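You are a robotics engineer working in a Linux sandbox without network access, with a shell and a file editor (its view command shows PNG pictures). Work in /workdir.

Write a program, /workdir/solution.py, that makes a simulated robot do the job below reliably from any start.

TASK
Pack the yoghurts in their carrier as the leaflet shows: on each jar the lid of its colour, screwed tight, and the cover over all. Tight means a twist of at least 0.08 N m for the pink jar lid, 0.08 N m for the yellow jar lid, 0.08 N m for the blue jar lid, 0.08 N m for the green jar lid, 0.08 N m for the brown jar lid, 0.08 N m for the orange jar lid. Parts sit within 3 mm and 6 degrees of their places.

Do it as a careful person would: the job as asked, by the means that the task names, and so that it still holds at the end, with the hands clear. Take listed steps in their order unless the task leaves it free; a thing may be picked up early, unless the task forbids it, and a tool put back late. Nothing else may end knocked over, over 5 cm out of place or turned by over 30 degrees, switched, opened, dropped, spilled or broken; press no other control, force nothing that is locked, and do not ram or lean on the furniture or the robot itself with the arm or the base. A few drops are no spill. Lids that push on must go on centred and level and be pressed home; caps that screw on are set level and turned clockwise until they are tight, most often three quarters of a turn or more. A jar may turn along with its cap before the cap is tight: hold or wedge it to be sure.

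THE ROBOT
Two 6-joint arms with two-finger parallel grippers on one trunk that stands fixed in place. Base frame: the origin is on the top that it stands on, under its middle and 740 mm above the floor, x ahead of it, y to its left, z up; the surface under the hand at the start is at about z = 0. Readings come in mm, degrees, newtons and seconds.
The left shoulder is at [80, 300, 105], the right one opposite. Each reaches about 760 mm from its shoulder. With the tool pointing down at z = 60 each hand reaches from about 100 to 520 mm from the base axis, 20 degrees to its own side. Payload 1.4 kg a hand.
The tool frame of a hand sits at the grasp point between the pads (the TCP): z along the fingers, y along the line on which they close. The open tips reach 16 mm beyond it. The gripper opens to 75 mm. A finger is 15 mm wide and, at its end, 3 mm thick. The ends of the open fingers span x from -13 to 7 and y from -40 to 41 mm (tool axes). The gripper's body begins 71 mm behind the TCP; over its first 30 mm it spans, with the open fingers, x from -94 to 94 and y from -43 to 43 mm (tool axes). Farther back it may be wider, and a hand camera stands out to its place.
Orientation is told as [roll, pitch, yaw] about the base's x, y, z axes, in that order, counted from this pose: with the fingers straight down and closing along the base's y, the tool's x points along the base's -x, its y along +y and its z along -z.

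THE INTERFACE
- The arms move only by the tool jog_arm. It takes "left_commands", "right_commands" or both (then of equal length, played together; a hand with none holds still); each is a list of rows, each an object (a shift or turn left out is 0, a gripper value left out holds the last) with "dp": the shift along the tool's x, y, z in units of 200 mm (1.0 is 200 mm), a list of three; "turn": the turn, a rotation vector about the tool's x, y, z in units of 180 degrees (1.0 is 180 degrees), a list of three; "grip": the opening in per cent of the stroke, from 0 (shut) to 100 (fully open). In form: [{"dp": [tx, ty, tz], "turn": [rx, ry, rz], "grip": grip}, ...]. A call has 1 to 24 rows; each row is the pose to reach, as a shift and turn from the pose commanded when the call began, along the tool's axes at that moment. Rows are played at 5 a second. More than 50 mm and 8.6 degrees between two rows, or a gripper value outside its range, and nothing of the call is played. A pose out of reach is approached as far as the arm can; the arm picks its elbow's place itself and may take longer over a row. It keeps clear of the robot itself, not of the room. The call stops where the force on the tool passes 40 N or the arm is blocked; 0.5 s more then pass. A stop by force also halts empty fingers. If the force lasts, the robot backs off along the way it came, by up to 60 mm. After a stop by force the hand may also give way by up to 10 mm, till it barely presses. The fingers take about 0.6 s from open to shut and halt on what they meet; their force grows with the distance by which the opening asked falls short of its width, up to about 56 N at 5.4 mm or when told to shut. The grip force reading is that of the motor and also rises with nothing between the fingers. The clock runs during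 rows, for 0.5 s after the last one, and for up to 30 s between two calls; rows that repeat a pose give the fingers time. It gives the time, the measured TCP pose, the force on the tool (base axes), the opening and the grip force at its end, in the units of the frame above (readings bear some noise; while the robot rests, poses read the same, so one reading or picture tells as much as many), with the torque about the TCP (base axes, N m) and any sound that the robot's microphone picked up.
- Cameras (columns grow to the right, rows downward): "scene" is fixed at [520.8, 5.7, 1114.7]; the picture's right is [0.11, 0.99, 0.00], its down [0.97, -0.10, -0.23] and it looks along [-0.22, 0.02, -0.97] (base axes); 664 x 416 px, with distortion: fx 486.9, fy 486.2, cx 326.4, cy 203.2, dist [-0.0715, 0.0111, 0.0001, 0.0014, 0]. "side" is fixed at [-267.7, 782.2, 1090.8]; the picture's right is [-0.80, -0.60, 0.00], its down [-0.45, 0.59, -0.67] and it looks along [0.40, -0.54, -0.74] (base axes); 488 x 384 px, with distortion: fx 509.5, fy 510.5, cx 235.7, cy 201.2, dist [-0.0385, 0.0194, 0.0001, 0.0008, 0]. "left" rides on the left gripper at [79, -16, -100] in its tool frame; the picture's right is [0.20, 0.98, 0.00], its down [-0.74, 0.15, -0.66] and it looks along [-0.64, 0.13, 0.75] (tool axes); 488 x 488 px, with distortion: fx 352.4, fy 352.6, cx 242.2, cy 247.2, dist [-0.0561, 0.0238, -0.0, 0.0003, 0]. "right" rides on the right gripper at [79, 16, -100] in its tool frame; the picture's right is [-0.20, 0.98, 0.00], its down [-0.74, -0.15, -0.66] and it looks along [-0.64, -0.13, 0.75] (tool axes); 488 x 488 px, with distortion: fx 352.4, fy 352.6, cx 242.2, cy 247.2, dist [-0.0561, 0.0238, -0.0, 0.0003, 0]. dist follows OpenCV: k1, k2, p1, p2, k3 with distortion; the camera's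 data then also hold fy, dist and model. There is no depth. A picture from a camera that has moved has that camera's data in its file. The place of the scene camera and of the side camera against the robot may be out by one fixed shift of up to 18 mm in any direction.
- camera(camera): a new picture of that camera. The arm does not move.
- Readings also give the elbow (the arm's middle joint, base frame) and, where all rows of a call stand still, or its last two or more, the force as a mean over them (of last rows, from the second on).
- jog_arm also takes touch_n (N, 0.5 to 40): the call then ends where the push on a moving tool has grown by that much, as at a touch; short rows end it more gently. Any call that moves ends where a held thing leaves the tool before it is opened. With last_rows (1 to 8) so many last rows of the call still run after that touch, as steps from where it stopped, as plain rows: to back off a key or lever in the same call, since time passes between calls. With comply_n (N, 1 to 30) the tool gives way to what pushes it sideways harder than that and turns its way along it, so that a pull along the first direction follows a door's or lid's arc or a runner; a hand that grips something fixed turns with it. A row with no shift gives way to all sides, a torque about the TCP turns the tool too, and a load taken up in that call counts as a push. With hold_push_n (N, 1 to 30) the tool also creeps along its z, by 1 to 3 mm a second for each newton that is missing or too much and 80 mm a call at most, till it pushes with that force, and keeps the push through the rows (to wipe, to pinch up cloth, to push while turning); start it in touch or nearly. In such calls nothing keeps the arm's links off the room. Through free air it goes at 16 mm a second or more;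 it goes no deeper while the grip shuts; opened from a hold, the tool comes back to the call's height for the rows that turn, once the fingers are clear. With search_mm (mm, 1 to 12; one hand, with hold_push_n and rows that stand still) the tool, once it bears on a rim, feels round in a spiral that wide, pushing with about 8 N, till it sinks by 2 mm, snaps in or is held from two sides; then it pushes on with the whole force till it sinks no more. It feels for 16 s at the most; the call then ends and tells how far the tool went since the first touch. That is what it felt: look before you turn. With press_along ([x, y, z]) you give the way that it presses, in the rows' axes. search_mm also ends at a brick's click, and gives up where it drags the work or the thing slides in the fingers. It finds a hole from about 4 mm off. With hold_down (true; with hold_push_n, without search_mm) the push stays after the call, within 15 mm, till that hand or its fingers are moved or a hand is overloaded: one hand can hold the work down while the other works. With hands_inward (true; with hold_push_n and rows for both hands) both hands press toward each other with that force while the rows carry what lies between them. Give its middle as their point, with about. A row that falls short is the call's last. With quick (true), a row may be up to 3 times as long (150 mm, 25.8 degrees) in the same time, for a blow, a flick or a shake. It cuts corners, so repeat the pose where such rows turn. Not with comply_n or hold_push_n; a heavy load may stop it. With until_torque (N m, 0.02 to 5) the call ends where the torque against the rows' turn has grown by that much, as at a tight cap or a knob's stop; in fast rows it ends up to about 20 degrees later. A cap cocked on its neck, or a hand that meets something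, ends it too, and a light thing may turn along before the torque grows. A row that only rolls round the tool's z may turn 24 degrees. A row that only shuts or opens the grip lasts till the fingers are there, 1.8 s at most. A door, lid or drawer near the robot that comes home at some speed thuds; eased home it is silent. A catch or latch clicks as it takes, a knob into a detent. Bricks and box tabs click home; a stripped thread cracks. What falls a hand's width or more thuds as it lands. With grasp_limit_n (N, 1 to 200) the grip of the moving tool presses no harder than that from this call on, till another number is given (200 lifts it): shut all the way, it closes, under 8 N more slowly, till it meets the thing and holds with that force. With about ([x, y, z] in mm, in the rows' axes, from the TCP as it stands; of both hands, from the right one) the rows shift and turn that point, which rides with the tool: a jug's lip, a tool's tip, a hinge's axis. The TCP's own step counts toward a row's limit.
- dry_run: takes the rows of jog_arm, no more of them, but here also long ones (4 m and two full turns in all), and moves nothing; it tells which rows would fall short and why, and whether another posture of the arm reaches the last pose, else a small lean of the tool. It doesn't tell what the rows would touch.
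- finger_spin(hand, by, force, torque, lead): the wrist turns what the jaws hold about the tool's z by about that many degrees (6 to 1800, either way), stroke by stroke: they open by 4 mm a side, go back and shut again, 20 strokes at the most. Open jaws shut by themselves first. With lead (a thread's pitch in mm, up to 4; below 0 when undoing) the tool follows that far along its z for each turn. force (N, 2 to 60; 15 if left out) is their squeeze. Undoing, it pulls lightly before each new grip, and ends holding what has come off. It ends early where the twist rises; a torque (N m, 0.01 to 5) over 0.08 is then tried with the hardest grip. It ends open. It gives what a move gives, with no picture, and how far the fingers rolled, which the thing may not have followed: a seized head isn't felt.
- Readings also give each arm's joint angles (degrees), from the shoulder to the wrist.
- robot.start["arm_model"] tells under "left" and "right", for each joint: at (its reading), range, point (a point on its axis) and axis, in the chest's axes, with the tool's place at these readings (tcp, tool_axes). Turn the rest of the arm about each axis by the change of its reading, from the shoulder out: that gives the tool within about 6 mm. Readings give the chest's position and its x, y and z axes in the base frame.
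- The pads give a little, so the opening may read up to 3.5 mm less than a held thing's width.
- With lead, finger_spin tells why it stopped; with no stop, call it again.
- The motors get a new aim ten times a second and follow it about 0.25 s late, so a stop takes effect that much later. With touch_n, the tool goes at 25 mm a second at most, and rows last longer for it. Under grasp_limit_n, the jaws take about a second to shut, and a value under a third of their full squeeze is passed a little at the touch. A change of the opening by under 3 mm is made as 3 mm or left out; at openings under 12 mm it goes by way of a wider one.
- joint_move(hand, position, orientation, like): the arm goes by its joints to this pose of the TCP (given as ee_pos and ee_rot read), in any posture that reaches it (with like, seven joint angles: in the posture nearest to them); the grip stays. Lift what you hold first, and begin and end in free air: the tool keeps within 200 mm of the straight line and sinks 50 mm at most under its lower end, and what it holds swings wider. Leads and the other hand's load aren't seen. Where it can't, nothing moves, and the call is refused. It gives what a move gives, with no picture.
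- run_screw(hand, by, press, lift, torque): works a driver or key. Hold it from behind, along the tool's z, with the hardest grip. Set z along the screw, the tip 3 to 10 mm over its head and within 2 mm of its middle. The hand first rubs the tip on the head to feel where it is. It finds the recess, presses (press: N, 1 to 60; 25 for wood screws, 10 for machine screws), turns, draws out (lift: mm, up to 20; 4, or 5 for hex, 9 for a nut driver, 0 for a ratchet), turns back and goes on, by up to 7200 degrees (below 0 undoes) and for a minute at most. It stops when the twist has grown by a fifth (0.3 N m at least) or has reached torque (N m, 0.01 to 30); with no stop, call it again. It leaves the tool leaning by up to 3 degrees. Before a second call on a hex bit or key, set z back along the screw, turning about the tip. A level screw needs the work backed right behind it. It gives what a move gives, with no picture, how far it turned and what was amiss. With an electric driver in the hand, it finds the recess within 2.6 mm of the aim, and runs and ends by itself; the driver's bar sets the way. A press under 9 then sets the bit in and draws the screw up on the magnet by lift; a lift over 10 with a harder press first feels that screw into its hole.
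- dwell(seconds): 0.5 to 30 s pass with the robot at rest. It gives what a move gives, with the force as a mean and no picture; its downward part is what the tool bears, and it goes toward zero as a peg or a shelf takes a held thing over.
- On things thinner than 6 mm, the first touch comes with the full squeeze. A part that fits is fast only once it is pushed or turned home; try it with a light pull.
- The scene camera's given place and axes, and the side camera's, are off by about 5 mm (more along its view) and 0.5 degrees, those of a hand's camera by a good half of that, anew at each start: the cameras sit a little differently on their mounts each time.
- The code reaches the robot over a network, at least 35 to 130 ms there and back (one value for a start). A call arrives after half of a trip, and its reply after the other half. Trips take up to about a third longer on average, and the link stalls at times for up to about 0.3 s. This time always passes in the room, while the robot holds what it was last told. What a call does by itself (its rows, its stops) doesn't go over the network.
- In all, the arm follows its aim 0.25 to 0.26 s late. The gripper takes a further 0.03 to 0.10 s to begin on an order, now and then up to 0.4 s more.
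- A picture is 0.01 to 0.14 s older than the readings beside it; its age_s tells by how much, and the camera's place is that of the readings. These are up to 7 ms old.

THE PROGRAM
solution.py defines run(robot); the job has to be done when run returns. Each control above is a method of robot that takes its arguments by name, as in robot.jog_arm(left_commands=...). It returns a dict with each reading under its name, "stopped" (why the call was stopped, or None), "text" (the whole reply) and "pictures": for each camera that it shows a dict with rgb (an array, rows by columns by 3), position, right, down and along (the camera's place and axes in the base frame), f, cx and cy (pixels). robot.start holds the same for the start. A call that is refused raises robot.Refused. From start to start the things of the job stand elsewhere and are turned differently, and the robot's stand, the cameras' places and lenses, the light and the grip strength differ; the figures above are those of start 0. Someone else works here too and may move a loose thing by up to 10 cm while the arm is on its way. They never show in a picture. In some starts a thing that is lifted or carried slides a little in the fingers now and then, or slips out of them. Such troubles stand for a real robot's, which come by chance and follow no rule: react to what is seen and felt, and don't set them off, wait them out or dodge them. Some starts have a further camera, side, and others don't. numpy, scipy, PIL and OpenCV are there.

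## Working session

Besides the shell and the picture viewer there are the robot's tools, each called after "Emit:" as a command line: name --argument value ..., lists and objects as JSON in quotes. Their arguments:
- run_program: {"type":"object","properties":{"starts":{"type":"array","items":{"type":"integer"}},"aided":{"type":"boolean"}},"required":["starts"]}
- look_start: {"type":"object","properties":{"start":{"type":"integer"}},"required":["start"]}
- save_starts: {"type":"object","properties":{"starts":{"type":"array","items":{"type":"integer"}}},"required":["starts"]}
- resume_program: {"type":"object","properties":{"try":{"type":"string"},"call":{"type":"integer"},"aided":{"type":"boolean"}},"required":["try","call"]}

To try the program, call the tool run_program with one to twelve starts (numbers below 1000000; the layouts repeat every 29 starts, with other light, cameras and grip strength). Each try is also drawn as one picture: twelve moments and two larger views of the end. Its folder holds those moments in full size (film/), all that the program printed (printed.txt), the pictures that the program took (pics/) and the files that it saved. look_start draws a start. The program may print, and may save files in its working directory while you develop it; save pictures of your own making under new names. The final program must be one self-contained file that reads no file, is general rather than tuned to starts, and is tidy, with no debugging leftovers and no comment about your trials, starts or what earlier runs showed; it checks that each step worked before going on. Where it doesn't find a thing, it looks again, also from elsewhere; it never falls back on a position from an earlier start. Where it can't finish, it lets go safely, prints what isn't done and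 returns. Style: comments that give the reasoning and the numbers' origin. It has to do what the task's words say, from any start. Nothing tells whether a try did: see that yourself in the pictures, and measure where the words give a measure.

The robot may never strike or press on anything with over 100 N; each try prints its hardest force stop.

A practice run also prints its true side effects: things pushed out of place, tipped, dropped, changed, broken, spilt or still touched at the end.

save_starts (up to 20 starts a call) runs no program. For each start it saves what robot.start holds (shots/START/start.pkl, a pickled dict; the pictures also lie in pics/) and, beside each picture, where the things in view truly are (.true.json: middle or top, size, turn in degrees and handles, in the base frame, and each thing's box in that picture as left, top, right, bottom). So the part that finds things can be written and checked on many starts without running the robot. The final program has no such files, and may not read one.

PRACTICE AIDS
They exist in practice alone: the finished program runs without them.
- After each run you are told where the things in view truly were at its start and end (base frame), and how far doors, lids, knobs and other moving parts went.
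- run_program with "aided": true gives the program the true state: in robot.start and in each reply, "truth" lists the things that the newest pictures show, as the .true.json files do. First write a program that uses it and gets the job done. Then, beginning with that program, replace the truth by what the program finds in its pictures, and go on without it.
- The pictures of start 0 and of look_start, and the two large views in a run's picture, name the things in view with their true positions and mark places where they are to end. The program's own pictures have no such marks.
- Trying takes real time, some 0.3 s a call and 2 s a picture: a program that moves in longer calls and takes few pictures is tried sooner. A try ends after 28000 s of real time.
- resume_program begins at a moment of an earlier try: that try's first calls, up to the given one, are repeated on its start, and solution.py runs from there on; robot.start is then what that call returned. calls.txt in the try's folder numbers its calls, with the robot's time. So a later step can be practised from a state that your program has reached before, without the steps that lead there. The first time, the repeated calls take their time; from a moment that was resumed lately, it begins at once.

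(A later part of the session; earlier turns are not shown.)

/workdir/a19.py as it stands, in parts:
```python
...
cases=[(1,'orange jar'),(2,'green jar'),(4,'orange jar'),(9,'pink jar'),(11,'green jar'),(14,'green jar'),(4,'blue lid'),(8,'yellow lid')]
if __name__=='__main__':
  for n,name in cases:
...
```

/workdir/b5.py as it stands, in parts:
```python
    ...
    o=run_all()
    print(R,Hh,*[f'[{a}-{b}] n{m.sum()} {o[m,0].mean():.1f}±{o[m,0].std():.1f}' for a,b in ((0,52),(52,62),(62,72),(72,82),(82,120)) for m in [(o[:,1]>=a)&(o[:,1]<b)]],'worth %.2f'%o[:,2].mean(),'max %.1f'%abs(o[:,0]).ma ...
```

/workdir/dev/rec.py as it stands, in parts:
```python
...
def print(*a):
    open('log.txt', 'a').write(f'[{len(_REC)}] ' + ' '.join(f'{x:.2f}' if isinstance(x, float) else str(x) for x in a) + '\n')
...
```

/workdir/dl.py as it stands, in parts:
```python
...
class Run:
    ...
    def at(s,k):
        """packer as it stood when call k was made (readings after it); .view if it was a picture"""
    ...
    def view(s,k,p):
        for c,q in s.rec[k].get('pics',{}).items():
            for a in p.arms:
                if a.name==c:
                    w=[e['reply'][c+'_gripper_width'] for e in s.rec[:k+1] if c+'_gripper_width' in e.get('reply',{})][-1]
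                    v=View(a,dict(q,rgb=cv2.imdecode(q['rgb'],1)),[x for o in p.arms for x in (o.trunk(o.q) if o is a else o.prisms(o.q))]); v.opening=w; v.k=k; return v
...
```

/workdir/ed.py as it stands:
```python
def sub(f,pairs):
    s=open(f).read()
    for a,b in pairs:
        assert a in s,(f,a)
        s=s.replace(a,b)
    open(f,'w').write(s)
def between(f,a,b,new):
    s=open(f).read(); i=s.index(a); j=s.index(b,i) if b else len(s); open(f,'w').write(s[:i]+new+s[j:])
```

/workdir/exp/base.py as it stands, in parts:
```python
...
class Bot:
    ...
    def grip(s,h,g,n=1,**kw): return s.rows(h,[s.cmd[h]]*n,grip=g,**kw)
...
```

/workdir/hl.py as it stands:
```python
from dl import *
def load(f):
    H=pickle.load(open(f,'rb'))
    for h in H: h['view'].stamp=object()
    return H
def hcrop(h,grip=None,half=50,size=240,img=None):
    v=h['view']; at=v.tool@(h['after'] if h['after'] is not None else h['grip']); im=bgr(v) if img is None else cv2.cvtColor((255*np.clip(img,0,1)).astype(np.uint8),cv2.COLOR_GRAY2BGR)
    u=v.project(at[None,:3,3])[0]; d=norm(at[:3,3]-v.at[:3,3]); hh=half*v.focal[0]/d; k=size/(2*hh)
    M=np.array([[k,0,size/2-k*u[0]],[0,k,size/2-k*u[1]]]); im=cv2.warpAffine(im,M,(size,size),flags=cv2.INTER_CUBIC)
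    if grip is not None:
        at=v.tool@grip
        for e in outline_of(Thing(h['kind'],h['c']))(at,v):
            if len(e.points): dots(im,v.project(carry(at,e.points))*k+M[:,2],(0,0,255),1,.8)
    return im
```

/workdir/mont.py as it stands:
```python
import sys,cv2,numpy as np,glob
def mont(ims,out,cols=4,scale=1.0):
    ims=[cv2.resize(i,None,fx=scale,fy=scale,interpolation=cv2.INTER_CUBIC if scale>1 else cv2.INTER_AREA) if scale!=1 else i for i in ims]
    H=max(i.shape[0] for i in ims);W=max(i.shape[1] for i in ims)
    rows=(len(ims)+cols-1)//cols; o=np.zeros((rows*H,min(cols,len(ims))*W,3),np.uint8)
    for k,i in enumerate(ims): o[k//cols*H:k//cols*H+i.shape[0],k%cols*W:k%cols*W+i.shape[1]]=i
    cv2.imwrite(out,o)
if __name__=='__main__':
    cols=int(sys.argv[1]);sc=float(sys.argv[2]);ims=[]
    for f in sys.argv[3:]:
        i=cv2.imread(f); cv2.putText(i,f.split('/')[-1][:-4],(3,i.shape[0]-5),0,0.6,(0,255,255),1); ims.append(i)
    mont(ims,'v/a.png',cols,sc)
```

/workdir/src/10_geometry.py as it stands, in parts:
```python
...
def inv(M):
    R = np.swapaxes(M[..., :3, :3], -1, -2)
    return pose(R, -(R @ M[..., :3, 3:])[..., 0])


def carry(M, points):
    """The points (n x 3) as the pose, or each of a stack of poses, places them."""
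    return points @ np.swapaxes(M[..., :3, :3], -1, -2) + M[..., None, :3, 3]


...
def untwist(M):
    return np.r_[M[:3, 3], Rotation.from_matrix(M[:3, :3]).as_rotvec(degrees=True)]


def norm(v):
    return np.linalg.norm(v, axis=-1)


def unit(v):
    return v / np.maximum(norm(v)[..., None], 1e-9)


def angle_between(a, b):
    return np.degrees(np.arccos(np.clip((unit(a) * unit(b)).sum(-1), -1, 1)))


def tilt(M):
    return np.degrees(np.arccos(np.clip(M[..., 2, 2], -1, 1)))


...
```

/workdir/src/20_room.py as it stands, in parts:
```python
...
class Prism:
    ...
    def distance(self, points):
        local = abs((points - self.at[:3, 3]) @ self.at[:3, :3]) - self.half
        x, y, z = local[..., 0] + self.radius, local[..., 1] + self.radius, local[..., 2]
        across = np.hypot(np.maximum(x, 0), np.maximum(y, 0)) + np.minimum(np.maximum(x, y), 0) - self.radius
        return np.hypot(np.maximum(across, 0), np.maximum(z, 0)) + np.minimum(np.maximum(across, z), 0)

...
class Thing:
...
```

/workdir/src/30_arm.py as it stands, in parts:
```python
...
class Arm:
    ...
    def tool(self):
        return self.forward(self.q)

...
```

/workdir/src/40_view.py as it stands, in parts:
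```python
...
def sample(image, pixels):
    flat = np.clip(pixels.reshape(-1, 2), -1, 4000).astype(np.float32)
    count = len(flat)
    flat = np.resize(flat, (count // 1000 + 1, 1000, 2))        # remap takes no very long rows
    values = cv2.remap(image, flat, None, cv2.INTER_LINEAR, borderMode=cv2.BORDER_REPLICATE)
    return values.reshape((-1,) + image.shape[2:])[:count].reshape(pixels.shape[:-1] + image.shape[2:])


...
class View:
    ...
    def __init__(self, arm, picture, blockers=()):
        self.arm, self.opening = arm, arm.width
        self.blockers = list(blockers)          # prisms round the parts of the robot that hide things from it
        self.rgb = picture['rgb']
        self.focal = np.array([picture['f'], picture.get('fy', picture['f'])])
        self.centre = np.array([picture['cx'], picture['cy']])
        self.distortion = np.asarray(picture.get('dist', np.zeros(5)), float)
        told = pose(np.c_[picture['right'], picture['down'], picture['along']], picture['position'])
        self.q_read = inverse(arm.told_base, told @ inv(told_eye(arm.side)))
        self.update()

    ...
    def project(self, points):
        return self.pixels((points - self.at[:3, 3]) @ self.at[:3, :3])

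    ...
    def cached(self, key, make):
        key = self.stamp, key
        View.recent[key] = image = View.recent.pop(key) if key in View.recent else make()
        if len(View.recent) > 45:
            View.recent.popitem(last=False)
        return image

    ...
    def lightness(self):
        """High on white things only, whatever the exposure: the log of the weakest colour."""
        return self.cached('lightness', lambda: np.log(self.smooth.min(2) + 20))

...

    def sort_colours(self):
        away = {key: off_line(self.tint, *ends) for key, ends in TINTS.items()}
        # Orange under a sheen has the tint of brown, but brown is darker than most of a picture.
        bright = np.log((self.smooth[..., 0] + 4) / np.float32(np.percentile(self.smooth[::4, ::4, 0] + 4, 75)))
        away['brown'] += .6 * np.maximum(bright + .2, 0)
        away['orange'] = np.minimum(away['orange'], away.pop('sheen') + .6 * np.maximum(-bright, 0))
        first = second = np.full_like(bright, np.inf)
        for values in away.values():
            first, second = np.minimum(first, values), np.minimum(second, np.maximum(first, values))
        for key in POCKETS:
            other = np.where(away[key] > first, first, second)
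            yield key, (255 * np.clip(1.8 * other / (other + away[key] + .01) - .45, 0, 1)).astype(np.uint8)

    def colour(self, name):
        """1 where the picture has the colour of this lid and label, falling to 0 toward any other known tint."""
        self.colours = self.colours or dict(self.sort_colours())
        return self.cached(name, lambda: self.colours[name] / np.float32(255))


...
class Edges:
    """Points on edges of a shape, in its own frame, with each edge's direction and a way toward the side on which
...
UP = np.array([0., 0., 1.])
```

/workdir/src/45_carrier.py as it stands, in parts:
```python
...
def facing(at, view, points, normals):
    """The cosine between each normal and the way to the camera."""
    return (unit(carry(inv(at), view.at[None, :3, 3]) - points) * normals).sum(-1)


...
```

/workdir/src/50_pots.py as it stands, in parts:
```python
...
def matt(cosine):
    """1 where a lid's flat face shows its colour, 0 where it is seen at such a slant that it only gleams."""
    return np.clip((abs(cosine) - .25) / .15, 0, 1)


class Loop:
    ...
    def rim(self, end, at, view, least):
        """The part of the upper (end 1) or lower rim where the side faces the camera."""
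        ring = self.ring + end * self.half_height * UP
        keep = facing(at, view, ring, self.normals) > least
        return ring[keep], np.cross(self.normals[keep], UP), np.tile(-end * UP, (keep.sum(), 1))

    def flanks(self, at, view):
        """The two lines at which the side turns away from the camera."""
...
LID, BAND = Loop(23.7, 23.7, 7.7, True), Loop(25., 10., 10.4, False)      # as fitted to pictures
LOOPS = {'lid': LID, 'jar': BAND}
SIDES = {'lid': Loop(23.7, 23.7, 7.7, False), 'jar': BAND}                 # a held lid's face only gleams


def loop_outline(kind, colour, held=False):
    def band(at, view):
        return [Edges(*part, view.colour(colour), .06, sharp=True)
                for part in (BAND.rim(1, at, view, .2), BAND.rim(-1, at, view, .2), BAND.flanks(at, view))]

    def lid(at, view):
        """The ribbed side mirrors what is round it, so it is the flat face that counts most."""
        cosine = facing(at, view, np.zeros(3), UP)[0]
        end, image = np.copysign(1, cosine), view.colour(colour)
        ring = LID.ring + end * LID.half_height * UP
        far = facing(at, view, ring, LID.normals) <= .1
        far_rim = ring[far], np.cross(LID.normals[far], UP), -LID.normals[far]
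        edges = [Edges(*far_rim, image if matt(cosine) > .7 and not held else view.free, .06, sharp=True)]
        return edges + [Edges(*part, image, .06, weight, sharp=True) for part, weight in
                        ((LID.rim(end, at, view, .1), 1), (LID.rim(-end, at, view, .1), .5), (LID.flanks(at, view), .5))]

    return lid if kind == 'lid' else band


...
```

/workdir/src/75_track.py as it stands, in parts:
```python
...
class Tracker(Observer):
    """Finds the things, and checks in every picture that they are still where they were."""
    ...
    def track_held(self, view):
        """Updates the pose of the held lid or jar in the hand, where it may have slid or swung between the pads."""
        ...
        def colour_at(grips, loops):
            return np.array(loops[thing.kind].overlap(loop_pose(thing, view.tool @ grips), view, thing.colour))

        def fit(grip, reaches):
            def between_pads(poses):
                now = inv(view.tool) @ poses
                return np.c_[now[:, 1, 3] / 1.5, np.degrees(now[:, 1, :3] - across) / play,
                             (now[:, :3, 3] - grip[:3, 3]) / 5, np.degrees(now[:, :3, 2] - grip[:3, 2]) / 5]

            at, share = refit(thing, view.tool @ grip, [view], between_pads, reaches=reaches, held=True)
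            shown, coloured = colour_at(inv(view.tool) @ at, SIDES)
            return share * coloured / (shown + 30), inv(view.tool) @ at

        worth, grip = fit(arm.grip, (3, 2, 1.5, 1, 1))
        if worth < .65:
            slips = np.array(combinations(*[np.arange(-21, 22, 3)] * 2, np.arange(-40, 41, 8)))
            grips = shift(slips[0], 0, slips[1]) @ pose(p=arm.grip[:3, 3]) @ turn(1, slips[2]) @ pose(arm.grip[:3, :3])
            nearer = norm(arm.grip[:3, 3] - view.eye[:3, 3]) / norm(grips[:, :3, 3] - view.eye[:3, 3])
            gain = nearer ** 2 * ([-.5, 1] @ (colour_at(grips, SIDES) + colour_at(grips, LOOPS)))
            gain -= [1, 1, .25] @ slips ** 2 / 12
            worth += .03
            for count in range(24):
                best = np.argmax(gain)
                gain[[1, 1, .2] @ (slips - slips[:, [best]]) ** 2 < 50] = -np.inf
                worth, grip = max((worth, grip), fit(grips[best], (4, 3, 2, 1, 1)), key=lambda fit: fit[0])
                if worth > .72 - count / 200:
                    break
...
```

View /workdir/m217.png

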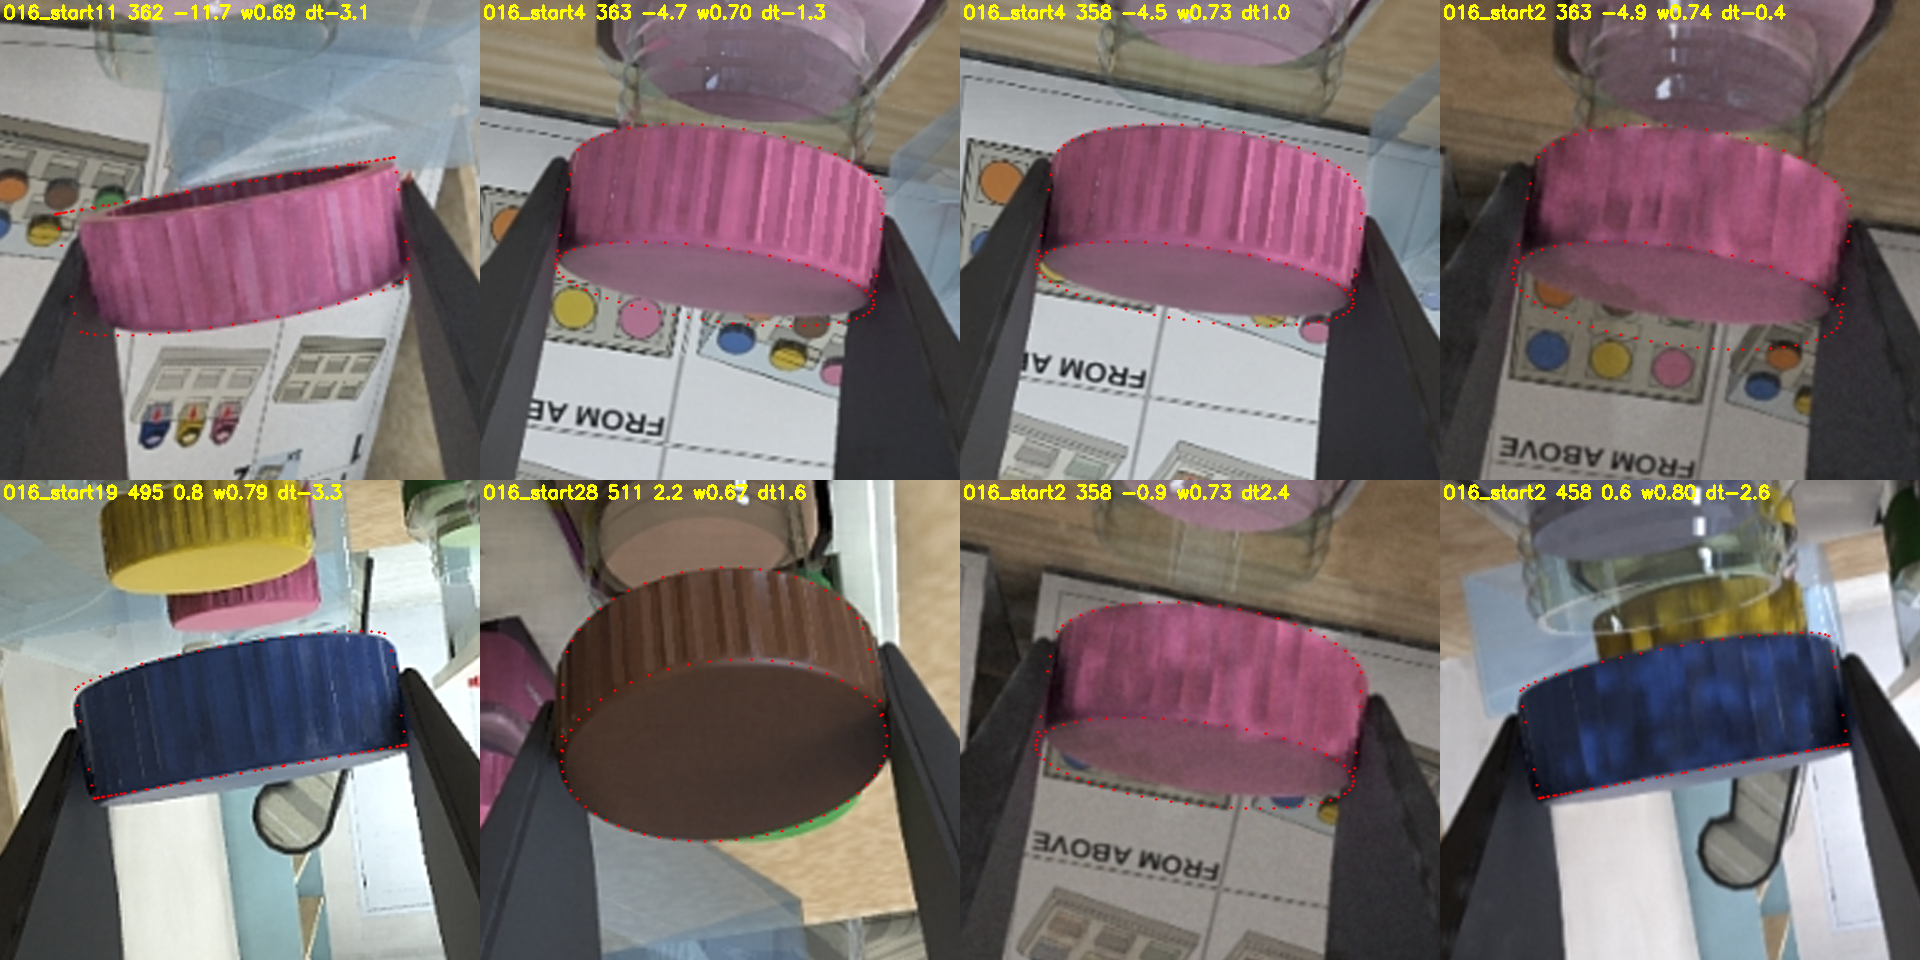

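```bash
cd /workdir; cat > b7.py <<'E'
import hl
from hl import *
import dl
H=[h for h in load('h2.pkl') if h['kind']=='lid' and h['after'] is not None and h['n']>'015']
class P: pass
def run_all(extra):
    out=[]
    for h in H:
        v=h['view']; a=v.arm; t=Thing('lid',h['c']); a.held=t; a.grip=h['grip']; v.opening=h['width']+extra; v.stamp=object()
        class L: readings={a.name+'_gripper_width':h['width']}
        a.link=L; p=P(); Tracker.track_held(p,v); g=a.grip
        est=(v.tool@g)[:3,3]; ray=unit(est-v.at[:3,3]); e=est-h['true']; h['g']=g; h['e']=e@ray; h['w']=p.worth; h['dt']=tilt(v.tool@g)-h['T']['tilt']
        out.append((e@ray, angle_between(-ray,(v.tool@g)[:3,2]),p.worth,tilt(v.tool@g)-h['T']['tilt']))
    return np.array(out)
def rep(tag,o): print(tag,*[f'[{a}-{b}] n{m.sum()} {o[m,0].mean():.1f}±{o[m,0].std():.1f}' for a,b in ((0,62),(62,72),(72,82),(82,120)) for m in [(o[:,1]>=a)&(o[:,1]<b)]],'worth %.2f'%o[:,2].mean(),'max %.1f'%abs(o[:,0]).max(),'dt %.2f'%o[:,3].std(),flush=True)
def make(sig,flankw):
  def loop_outline(kind, colour, held=False):
    LID=dl.LID
    def lid(at, view):
        cosine = facing(at, view, np.zeros(3), UP)[0]
        end, image = np.copysign(1, cosine), view.colour(colour)
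        ring = LID.ring + end * LID.half_height * UP
        far = facing(at, view, ring, LID.normals) <= .1
        far_rim = ring[far], np.cross(LID.normals[far], UP), -LID.normals[far]
        face=view.free
        if sig:
            c=np.median(sample(view.smooth,view.project(carry(at,ring*(.4,.4,1)))),0)
            face=np.exp(-norm(np.log((view.smooth+10)/(c+10)))**2/sig**2).astype(np.float32)
        edges = [Edges(*far_rim, face, .06, sharp=True)]
        return edges + [Edges(*part, image, .06, weight, sharp=True) for part, weight in
                        ((LID.rim(end, at, view, .1), 1), (LID.rim(-end, at, view, .1), .5), (LID.flanks(at, view), flankw))]
    return lid
  return loop_outline
if __name__=='__main__':
  dl.LID=Loop(23.7,23.7,7.95,True)
  for sig,fw,extra in ((0,.5,0),(0,.5,6),(0,1.5,6),(.7,.5,0),(.7,1.5,6),(.45,1.5,6)):
    dl.loop_outline=make(sig,fw); rep((sig,fw,extra),run_all(extra))
E
time python3 b7.py; cat a19.py
```

```text
(0, 0.5, 0) [0-62] n47 0.3±1.0 [62-72] n25 0.1±1.5 [72-82] n13 -1.0±1.8 [82-120] n15 -0.6±3.0 worth 0.76 max 11.7 dt 0.93
(0, 0.5, 6) [0-62] n47 0.6±0.9 [62-72] n25 0.5±1.3 [72-82] n13 -0.7±1.5 [82-120] n15 -0.8±2.9 worth 0.75 max 11.3 dt 0.93
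(0, 1.5, 6) [0-62] n47 -0.4±1.2 [62-72] n24 -0.6±1.1 [72-82] n14 -1.5±1.6 [82-120] n15 -0.8±1.2 worth 0.75 max 5.1 dt 0.98
(0.7, 0.5, 0) [0-62] n47 0.3±0.9 [62-72] n24 0.4±1.1 [72-82] n14 -0.4±1.1 [82-120] n15 2.3±5.7 worth 0.76 max 20.0 dt 0.94
(0.7, 1.5, 6) [0-62] n47 -0.2±1.4 [62-72] n24 -0.5±1.0 [72-82] n14 -1.0±1.3 [82-120] n15 -1.0±1.3 worth 0.74 max 4.1 dt 0.96
(0.45, 1.5, 6) [0-62] n47 -0.4±1.2 [62-72] n24 -0.5±1.1 [72-82] n14 -0.9±1.2 [82-120] n15 -0.9±1.3 worth 0.73 max 3.1 dt 0.92
import mock
from mock import *
def parts(room,arm,tools,opening,thing):
    q=arm.solve(tools); sl=arm.slack(q); out={'slack':sl}
    tool,sh,el=skeleton(arm.base,np.nan_to_num(q))[:3]; placed=place_balls(tools,hand_balls(arm.side,opening))
    fl=gaps(placed,room.floors()); fl[:,TIPS]=2.5*(fl[:,TIPS]+3.2); out['floor']=fl.min(1)
    lb=link_balls(arm.base,np.nan_to_num(q))
    fx=room.fixtures()
    for n,pr in ('leaf',fx[:2]),('wall',fx[2:3]),('shelf',fx[3:]),('things',room.obstacles(arm,[thing])):
        out[n]=gaps(placed,pr).min(1); out[n+'L']=gaps(lb,pr).min(1)
    out['ped']=gaps(placed,arm.pedestal()).min(1)
    upper=unit(el-sh)[:,None]; off=placed[...,:3]-sh[:,None]; al=np.clip((off*upper).sum(-1,keepdims=True),0,UPPER_ARM)
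    out['own']=(norm(off-al*upper)-placed[...,3]-np.interp(al[...,0],(0,60),(52,42))).min(1)
    return q,out
cases=[(1,'orange jar'),(2,'green jar'),(4,'orange jar'),(9,'pink jar'),(11,'green jar'),(14,'green jar'),(4,'blue lid'),(8,'yellow lid')]
if __name__=='__main__':
  for n,name in cases:
    p=layout(n); t=[t for t in p.room.things if t.name==name][0]; G=GRASPS[t.kind]
    print('==',n,name,t.at[:3,3],t.at[:3,2])
    for arm in p.arms:
        if (t.at[1,3]>0)!=(arm.side>0): continue
        T=variants(t,t.at[None],G.poses)[0]; sh=T.shape[:2]; T=T.reshape(-1,4,4)
        q,o=parts(p.room,arm,T,G.opening,t); worst=np.min(list(o.values()),0); worst[o['slack']<=0]=-99
        for k in np.argsort(-worst)[:4]:
            g,tn=np.unravel_index(k,sh); gr=G.poses[g]
            print(' ',arm.name,f'pitch {np.degrees(np.arctan2(gr[2,0],-gr[2,2])):.0f} h {gr[2,3]:.0f} turn {tn} toolz',T[k,:3,2],'q',q[k].round(),{a:round(b[k]) for a,b in o.items() if b[k]<8},'back',p.room.clearance(arm,arm.solve(T[k]@shift(z=[-25,-55])),G.opening,ignore=[t],grasping=True))
real	2m11.303s
user	2m6.609s
sys	0m4.968s
```

```bash
cd /workdir; python3 - <<'E'
from ed import *
sub('src/50_pots.py',[("""SIDES = {'lid': Loop(23.7, 23.7, 7.7, False), 'jar': BAND}                 # a held lid's face only gleams
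""","""SIDES = {'lid': Loop(23.85, 23.85, 8., False), 'jar': BAND}                # for held things; a lid's face may gleam
""")])
between('src/50_pots.py',"    def lid(at, view):\n","    return lid if kind",'''    def lid(at, view):
        """The ribbed side mirrors what is round it, so it is the flat face that counts most. Close by, in the hand,
        the flanks tell the distance."""
        loop, cosine = (SIDES if held else LOOPS)['lid'], facing(at, view, np.zeros(3), UP)[0]
        end, image = np.copysign(1, cosine), view.colour(colour)
        ring = loop.ring + end * loop.half_height * UP
        far = facing(at, view, ring, loop.normals) <= .1
        face = image if matt(cosine) > .7 else view.free
        if held:
            face = view.likeness(view.project(carry(at, ring * (.4, .4, 1))))
        parts = (((ring[far], np.cross(loop.normals[far], UP), -loop.normals[far]), face, 1),
                 (loop.rim(end, at, view, .1), image, 1), (loop.rim(-end, at, view, .1), image, .5),
                 (loop.flanks(at, view), image, 1.5 if held else .5))
        return [Edges(*part, inside, .06, weight, sharp=True) for part, inside, weight in parts]

''')
sub('src/40_view.py',[("""        self.arm, self.opening = arm, arm.width
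""","""        self.arm, self.opening = arm, arm.width
        if arm.held and arm.held.kind == 'lid':
            self.opening += 6                   # its flanks show just in front of the fingers and must not be masked
"""),
("""    def sort_colours(self):""",'''    def likeness(self, pixels):
        """1 where the picture looks as it does at these pixels, in colour and lightness."""
        logs = self.cached('logs', lambda: np.log(self.smooth + 10))
        look = np.round(20 * np.median(sample(logs, pixels), 0)) / 20
        return self.cached(tuple(look), lambda: np.exp(-5 * ((logs - look) ** 2).sum(2)))

    def sort_colours(self):''')])
E
cat ed.py; cat > b8.py <<'E'
from b7 import *
import b7
rep('new',run_all(6))
E
time python3 b8.py; cat mock.py
```

```text
def sub(f,pairs):
    s=open(f).read()
    for a,b in pairs:
        assert a in s,(f,a)
        s=s.replace(a,b)
    open(f,'w').write(s)
def between(f,a,b,new):
    s=open(f).read(); i=s.index(a); j=s.index(b,i) if b else len(s); open(f,'w').write(s[:i]+new+s[j:])
new [0-62] n47 0.5±1.4 [62-72] n24 0.4±1.1 [72-82] n14 -0.0±1.3 [82-120] n15 1.2±5.2 worth 0.73 max 19.9 dt 1.19
"""kinematic mock: vision replaced by belief; checks planner and control flow"""
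from dl import *
import json,traceback
class Mock:
    class Refused(Exception): pass
    def __init__(s,start):
        s.start=start; s.r={k:v for k,v in start.items() if k!='pictures'}; s.n=0; s.rows=0; s.pics=0
        s.cmd={h:pose(Rotation.from_euler('xyz',s.r[h+'_ee_rot'],degrees=True).as_matrix()@DOWN,s.r[h+'_ee_pos']) for h in('left','right')}; s.turned=0
    def out(s,stop=None):
        s.n+=1
        for h,M in s.cmd.items(): s.r[h+'_ee_pos']=M[:3,3].copy(); s.r[h+'_ee_rot']=Rotation.from_matrix(M[:3,:3]@DOWN).as_euler('xyz',degrees=True)
        return dict(s.r,stopped=stop,text='')
    def jog_arm(s,left_commands=None,right_commands=None,**k):
        h='left' if left_commands else 'right'; rows=left_commands or right_commands; assert 1<=len(rows)<=24; M0=s.cmd[h]; last=np.eye(4); s.rows+=len(rows)
        for r in rows:
            D=twist(np.r_[200*np.array(r.get('dp',[0,0,0])),180*np.array(r.get('turn',[0,0,0]))]); d=untwist(inv(last)@D); last=D
            if norm(d[:3])>50 or norm(d[3:])>8.6: raise s.Refused(f'row too long {d}')
            prev=s.cmd[h]; s.cmd[h]=M0@D
            if 'grip' in r: s.r[h+'_gripper_width']=r['grip']*.75 or s.width
            if 'until_torque' in k:
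                s.turned+=7.5; s.cmd[h][2,3]=M0[2,3]-.08*len(rows)*.5
                if s.turned>450: s.cmd[h]=prev; return s.out('torque')
        return s.out()
    def joint_move(s,**k): return s.out()
    def camera(s,camera): s.pics+=1; return dict(pictures={camera:s.start['pictures'][camera]})
def shut(self,arm,thing):
    grasp=inv(thing.at)@arm.tool; self.link.robot.width={'jar':49.9,'lid':47.6,'cover':(16 if abs(grasp[1,1])>.7 else 59)}[thing.kind]+(6 if thing.askew(inv(grasp))>5 else 0); return _shut(self,arm,thing)
_shut=Packer.shut; Packer.shut=shut; Packer.track_cover=lambda s,v,g,*a:g; Mock.dry_run=lambda s,**k:dict(text='')
for n in('track','track_carrier','track_held'): setattr(Packer,n,lambda *a,**k:True)
Packer.notice=lambda *a:None
import dl; dl.mouth_up=lambda *a:.05; dl.refit=lambda t,at,*a,**k:(at,1.); dl.find_pot=lambda t,p,v:(1,t.at); Packer.locate=lambda *a,**k:[]; dl.best_views=lambda v,*a:v; dl.fit_cover=lambda at,*a,**k:(1,at); dl.print=lambda *a:(a[0].startswith('   ') if isinstance(a[0],str) else 0) or LOG.append('' if any(str(a[0])[-9:] in x for x in LOG) else f'[{str(a[0])[-28:]}]')
def layout(n):
    start=pickle.load(open(f'shots/{n}/start.pkl','rb')); T={}
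    for f in glob.glob(f'shots/{n}/pics/*.true.json'):
        j=json.load(open(f)); T.update({t['name']:t for t in (j if isinstance(j,list) else j['things'])})
    p=Packer(Mock(start)); room=p.room; P=lambda t:pose(rot(2,t['yaw']),t['centre'])
    room.board=pose(rot(2,wrap(T['jar board']['yaw'],90)),T['jar board']['centre']) if 'jar board' in T else shift(322,-24,6); room.wall=shift(y=room.board[1,3]-462)
    room.leaflets=[shift(T[k]['centre'][0]-96,T[k]['centre'][1]) if k in T else shift(room.board[0,3]+235,room.board[1,3]+y) for k,y in(('carton leaflet',-220),('yoghurt leaflet',220))]
    known=pickle.load(open('poses.pkl','rb')).get(n%29,{}) if os.path.exists('poses.pkl') else {}
    if 'room' in known: room.board,room.wall,room.leaflets=known['room']; room.wall=room.wall@shift(y=-14*(room.wall[1,3]>-442))
    for t in room.things:
        x=T.get({'jar':f'{t.colour} yoghurt jar','lid':f'{t.colour} jar lid','cover':'carrier cover','carrier':'yoghurt carrier'}[t.kind])
        if t.name in known: t.at=known[t.name]
        elif x:
            t.at=P(x)
            if x['tilt']>4:
                c=np.array(x['centre'])-room.board[:3,3]; az=(0 if c[0]>0 else 180) if abs(c[0])-170>abs(c[1])-400 else 90*np.sign(c[1])
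                t.at=pose(rot(2,az)@rot(1,x['tilt']),x['centre'])
    y=heading(p.carrier.at); p.carrier.at=p.carrier.at@turn(2,wrap(y+70,180)-70-y)
    for a in p.arms: a.landmark=p.carrier.at
    return p
def say(name,f):
    g=getattr(Packer,name)
    def h(self,*a,**k): LOG.append(f(self,*a)); return g(self,*a,**k)
    setattr(Packer,name,h)
LOG=[]
say('take',lambda s,arm,t,g,v:f'{arm.name[0]}{np.degrees(np.arctan2(np.hypot(*g[:2,2]),-g[2,2])):.0f}'+(f'~{t.askew(inv(g)):.0f}' if t.askew(inv(g))>3 else ''))
say('set_down',lambda s,arm,at:f'>({at[0,3]:.0f},{at[1,3]:.0f},t{tilt(at):.0f})')
if __name__=='__main__':
  for n in map(int,sys.argv[1:]):
    p=layout(n); t0=time.time(); p.wake(); out=[]
    for t in (*p.jars.values(),*p.lids.values(),*([p.cover] if hasattr(p,'seat_cover') else [])):
        if t.at is None: out.append(t.name+' ?'); continue
        p.link.robot.turned=0; LOG.clear(); at=t.at; p.pack(t); ok=t.done; out.append((t.colour or 'C')[:2]+':'+''.join(LOG)+('' if ok else f' FAIL {at[:3,3].round()} {tilt(at):.0f}'))
    r=p.link.robot; print(n,' '.join(out),f'| {time.time()-t0:.0f}s',flush=True)
real	0m29.866s
user	0m29.043s
sys	0m1.197s
```

```bash
cd /workdir; cat > b9.py <<'E'
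from b7 import *
rep('new',run_all(6))
H.sort(key=lambda h:-abs(h['e'])-abs(h['dt']))
ims=[]
for h in H[:8]:
    im=hcrop(h,h['g'],half=36,size=400); cv2.putText(im,f"{h['n'][4:]} {h['k']} {h['e']:.1f} w{h['w']:.2f} dt{h['dt']:.1f}",(3,18),0,.6,(0,255,255),2); ims.append(im)
    print(h['n'],h['k'],untwist(inv(h['grip'])@h['g']))
mont(ims,'m218.png',4)
E
python3 b9.py
```

```text
new [0-62] n47 0.5±1.4 [62-72] n24 0.4±1.1 [72-82] n14 -0.0±1.3 [82-120] n15 1.2±5.2 worth 0.73 max 19.9 dt 1.19
016_start11 362 [22.36 -0.08 -2.85  0.15  5.33  0.  ]
016_start15 650 [-3.2  -0.97 -2.6  -0.87  1.09  0.  ]
016_start25 518 [-3.12 -3.01 -0.56  1.05  0.04 -0.  ]
016_start19 495 [ 0.23 -0.16 -0.37  0.35  0.09 -0.  ]
016_start19 500 [ 0.08 -0.38 -0.22  0.61  0.03  0.  ]
016_start2 453 [-4.09 -0.36 -0.87 -0.07 -1.59 -0.  ]
016_start4 363 [ 3.18  2.86 -2.31 -1.23  2.   -0.  ]
016_start19 384 [-1.19 -1.74 -1.    0.07  0.66 -0.  ]
```

View /workdir/m218.png

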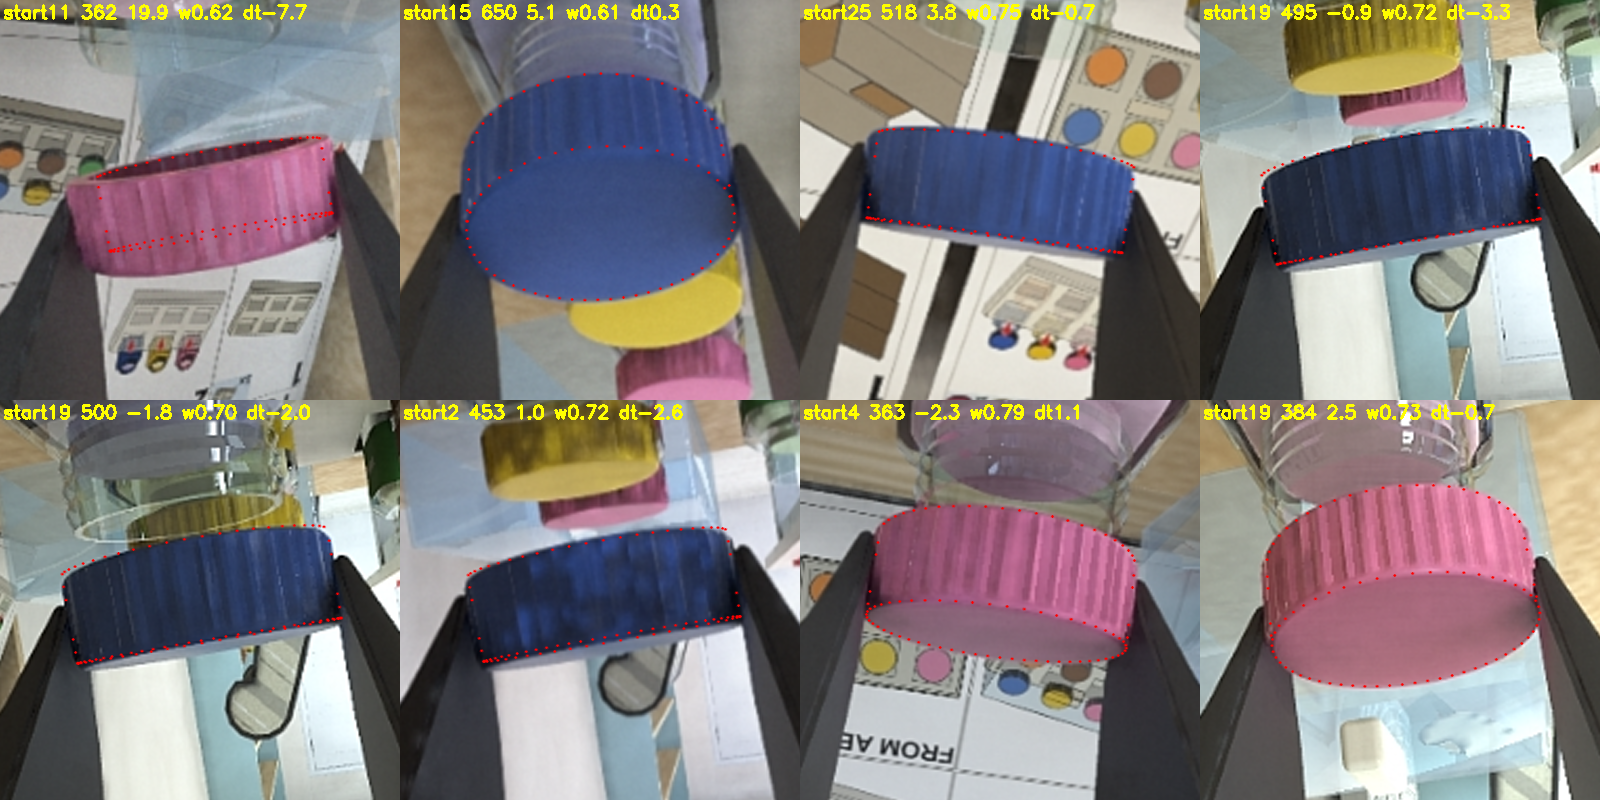

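```bash
cd /workdir; python3 - <<'E'
from ed import *
sub('src/50_pots.py',[("""        parts = (((ring[far], np.cross(loop.normals[far], UP), -loop.normals[far]), face, 1),
                 (loop.rim(end, at, view, .1), image, 1), (loop.rim(-end, at, view, .1), image, .5),
                 (loop.flanks(at, view), image, 1.5 if held else .5))
        return [Edges(*part, inside, .06, weight, sharp=True) for part, inside, weight in parts]
""","""        return [Edges(ring[far], np.cross(loop.normals[far], UP), -loop.normals[far], face, .06, sharp=True),
                Edges(*loop.rim(end, at, view, .1), image, .06, sharp=True),
                Edges(*loop.rim(-end, at, view, .1), image, .06, .5, sharp=True),
                Edges(*loop.flanks(at, view), image, .06, 1.5 if held else .5, sharp=not held)]
""")])
sub('src/75_track.py',[("""            shown, coloured = colour_at(inv(view.tool) @ at, SIDES)
            return share * coloured / (shown + 30), inv(view.tool) @ at
""","""            grip = inv(view.tool) @ at
            shown, coloured = colour_at(grip, SIDES)
            return share * coloured / (shown + 30) * min(size(grip), 1), grip
"""),
("""        def fit(grip, reaches):
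            def between_pads""","""        def size(grips):
            return (norm(arm.grip[:3, 3] - view.eye[:3, 3]) / norm(grips[..., :3, 3] - view.eye[:3, 3])) ** 2

        def fit(grip, reaches):
            def between_pads"""),
("""            nearer = norm(arm.grip[:3, 3] - view.eye[:3, 3]) / norm(grips[:, :3, 3] - view.eye[:3, 3])
            gain = nearer ** 2 * (""","""            gain = size(grips) * (""")])
E
python3 b9.py; cat a24.py
```

```text
new [0-62] n47 0.7±1.4 [62-72] n24 0.1±0.9 [72-82] n14 -0.4±1.4 [82-120] n15 0.9±1.8 worth 0.72 max 4.5 dt 0.93
016_start19 495 [ 0.61 -4.83 -0.84  1.29  0.26  0.  ]
016_start2 458 [-7.76  0.09 -0.72 -0.09 -1.4  -0.  ]
016_start2 453 [-5.81 -0.22 -0.81 -0.23 -1.27  0.  ]
016_start4 363 [ 2.09  1.84 -1.95 -1.32  2.15 -0.  ]
016_start2 409 [-1.21 -0.31  0.51 -0.11  1.69 -0.  ]
016_start4 358 [ 0.11 -0.16 -0.09 -0.81 -0.44  0.  ]
016_start15 739 [ 1.92  0.96 -1.58 -0.57 -0.29 -0.  ]
016_start19 588 [-0.34 -3.27 -2.34 -1.1  -0.03  0.  ]
from hl import *
H=load('held13.pkl'); kind=sys.argv[1]; step=int(sys.argv[2])
Arm.holds_squarely=True
class P(Tracker):
    def __init__(s): pass
p=P(); rng=np.random.default_rng(0); out=collections.defaultdict(list); ims=[]
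for h in [h for h in H if h['kind']==kind and h['after'] is not None and 'turn' not in h['tag']][::step]:
    v=h['view']; a=v.arm; a.held=Thing(kind,h['c']); a.grip=h['after']; p.track_held(v); ref=a.grip; w0=p.worth
    d0=untwist(inv(h['after'])@ref); errs=[]
    for sl in (rng.normal(0,[3,3,5]),rng.normal(0,[7,7,12])):
        a.grip=shift(sl[0],0,sl[1])@pose(p=ref[:3,3])@turn(1,sl[2])@pose(ref[:3,:3]); ok=p.track_held(v)
        e=norm((a.grip-ref)[:3,3]),angle_between(a.grip[:3,2],ref[:3,2]); errs.append(e)
        if e[0]>2 or e[1]>4:
            im=hcrop(h,a.grip); cv2.putText(im,f"{h['n'][9:]} {h['k']} {p.worth:.2f} {e[0]:.0f} {e[1]:.0f}",(2,14),0,.5,(0,0,255),1); im2=hcrop(h,ref); cv2.putText(im2,f"ref {w0:.2f}",(2,14),0,.5,(0,0,255),1); ims+=[im,im2]
    out[h['c']].append((w0,norm(d0[:3]),*errs[0],*errs[1]))
for c,o in out.items():
    o=np.array(o); print(c,len(o),'worth',np.percentile(o[:,0],[0,20,50]),'d0',o[:,1].max().round(1),'bad',((o[:,2]>2)|(o[:,3]>4)).sum(),((o[:,4]>2)|(o[:,5]>4)).sum(),'med',np.median(o[:,2:],0))
if ims: mont(ims[:32],sys.argv[3],8)
```

```bash
cd /workdir; cp src/50_pots.py /tmp/50.py; for v in "1 if held else .5, sharp=not held" "1 if held else .5, sharp=True" ".7, sharp=not held"; do sed "s/1.5 if held else .5, sharp=not held/$v/" /tmp/50.py > src/50_pots.py; echo "$v"; python3 b8.py; done; cp /tmp/50.py src/50_pots.py
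```

```text
1 if held else .5, sharp=not held
new [0-62] n47 0.8±1.1 [62-72] n25 0.8±1.1 [72-82] n13 0.3±1.0 [82-120] n15 1.3±1.6 worth 0.71 max 3.8 dt 0.94
1 if held else .5, sharp=True
new [0-62] n47 0.8±1.0 [62-72] n24 1.1±1.0 [72-82] n14 0.3±1.1 [82-120] n15 -0.4±2.7 worth 0.71 max 9.4 dt 1.11
.7, sharp=not held
new [0-62] n47 1.0±1.0 [62-72] n25 1.1±1.1 [72-82] n13 0.4±0.9 [82-120] n15 1.2±1.3 worth 0.71 max 3.7 dt 0.90
```

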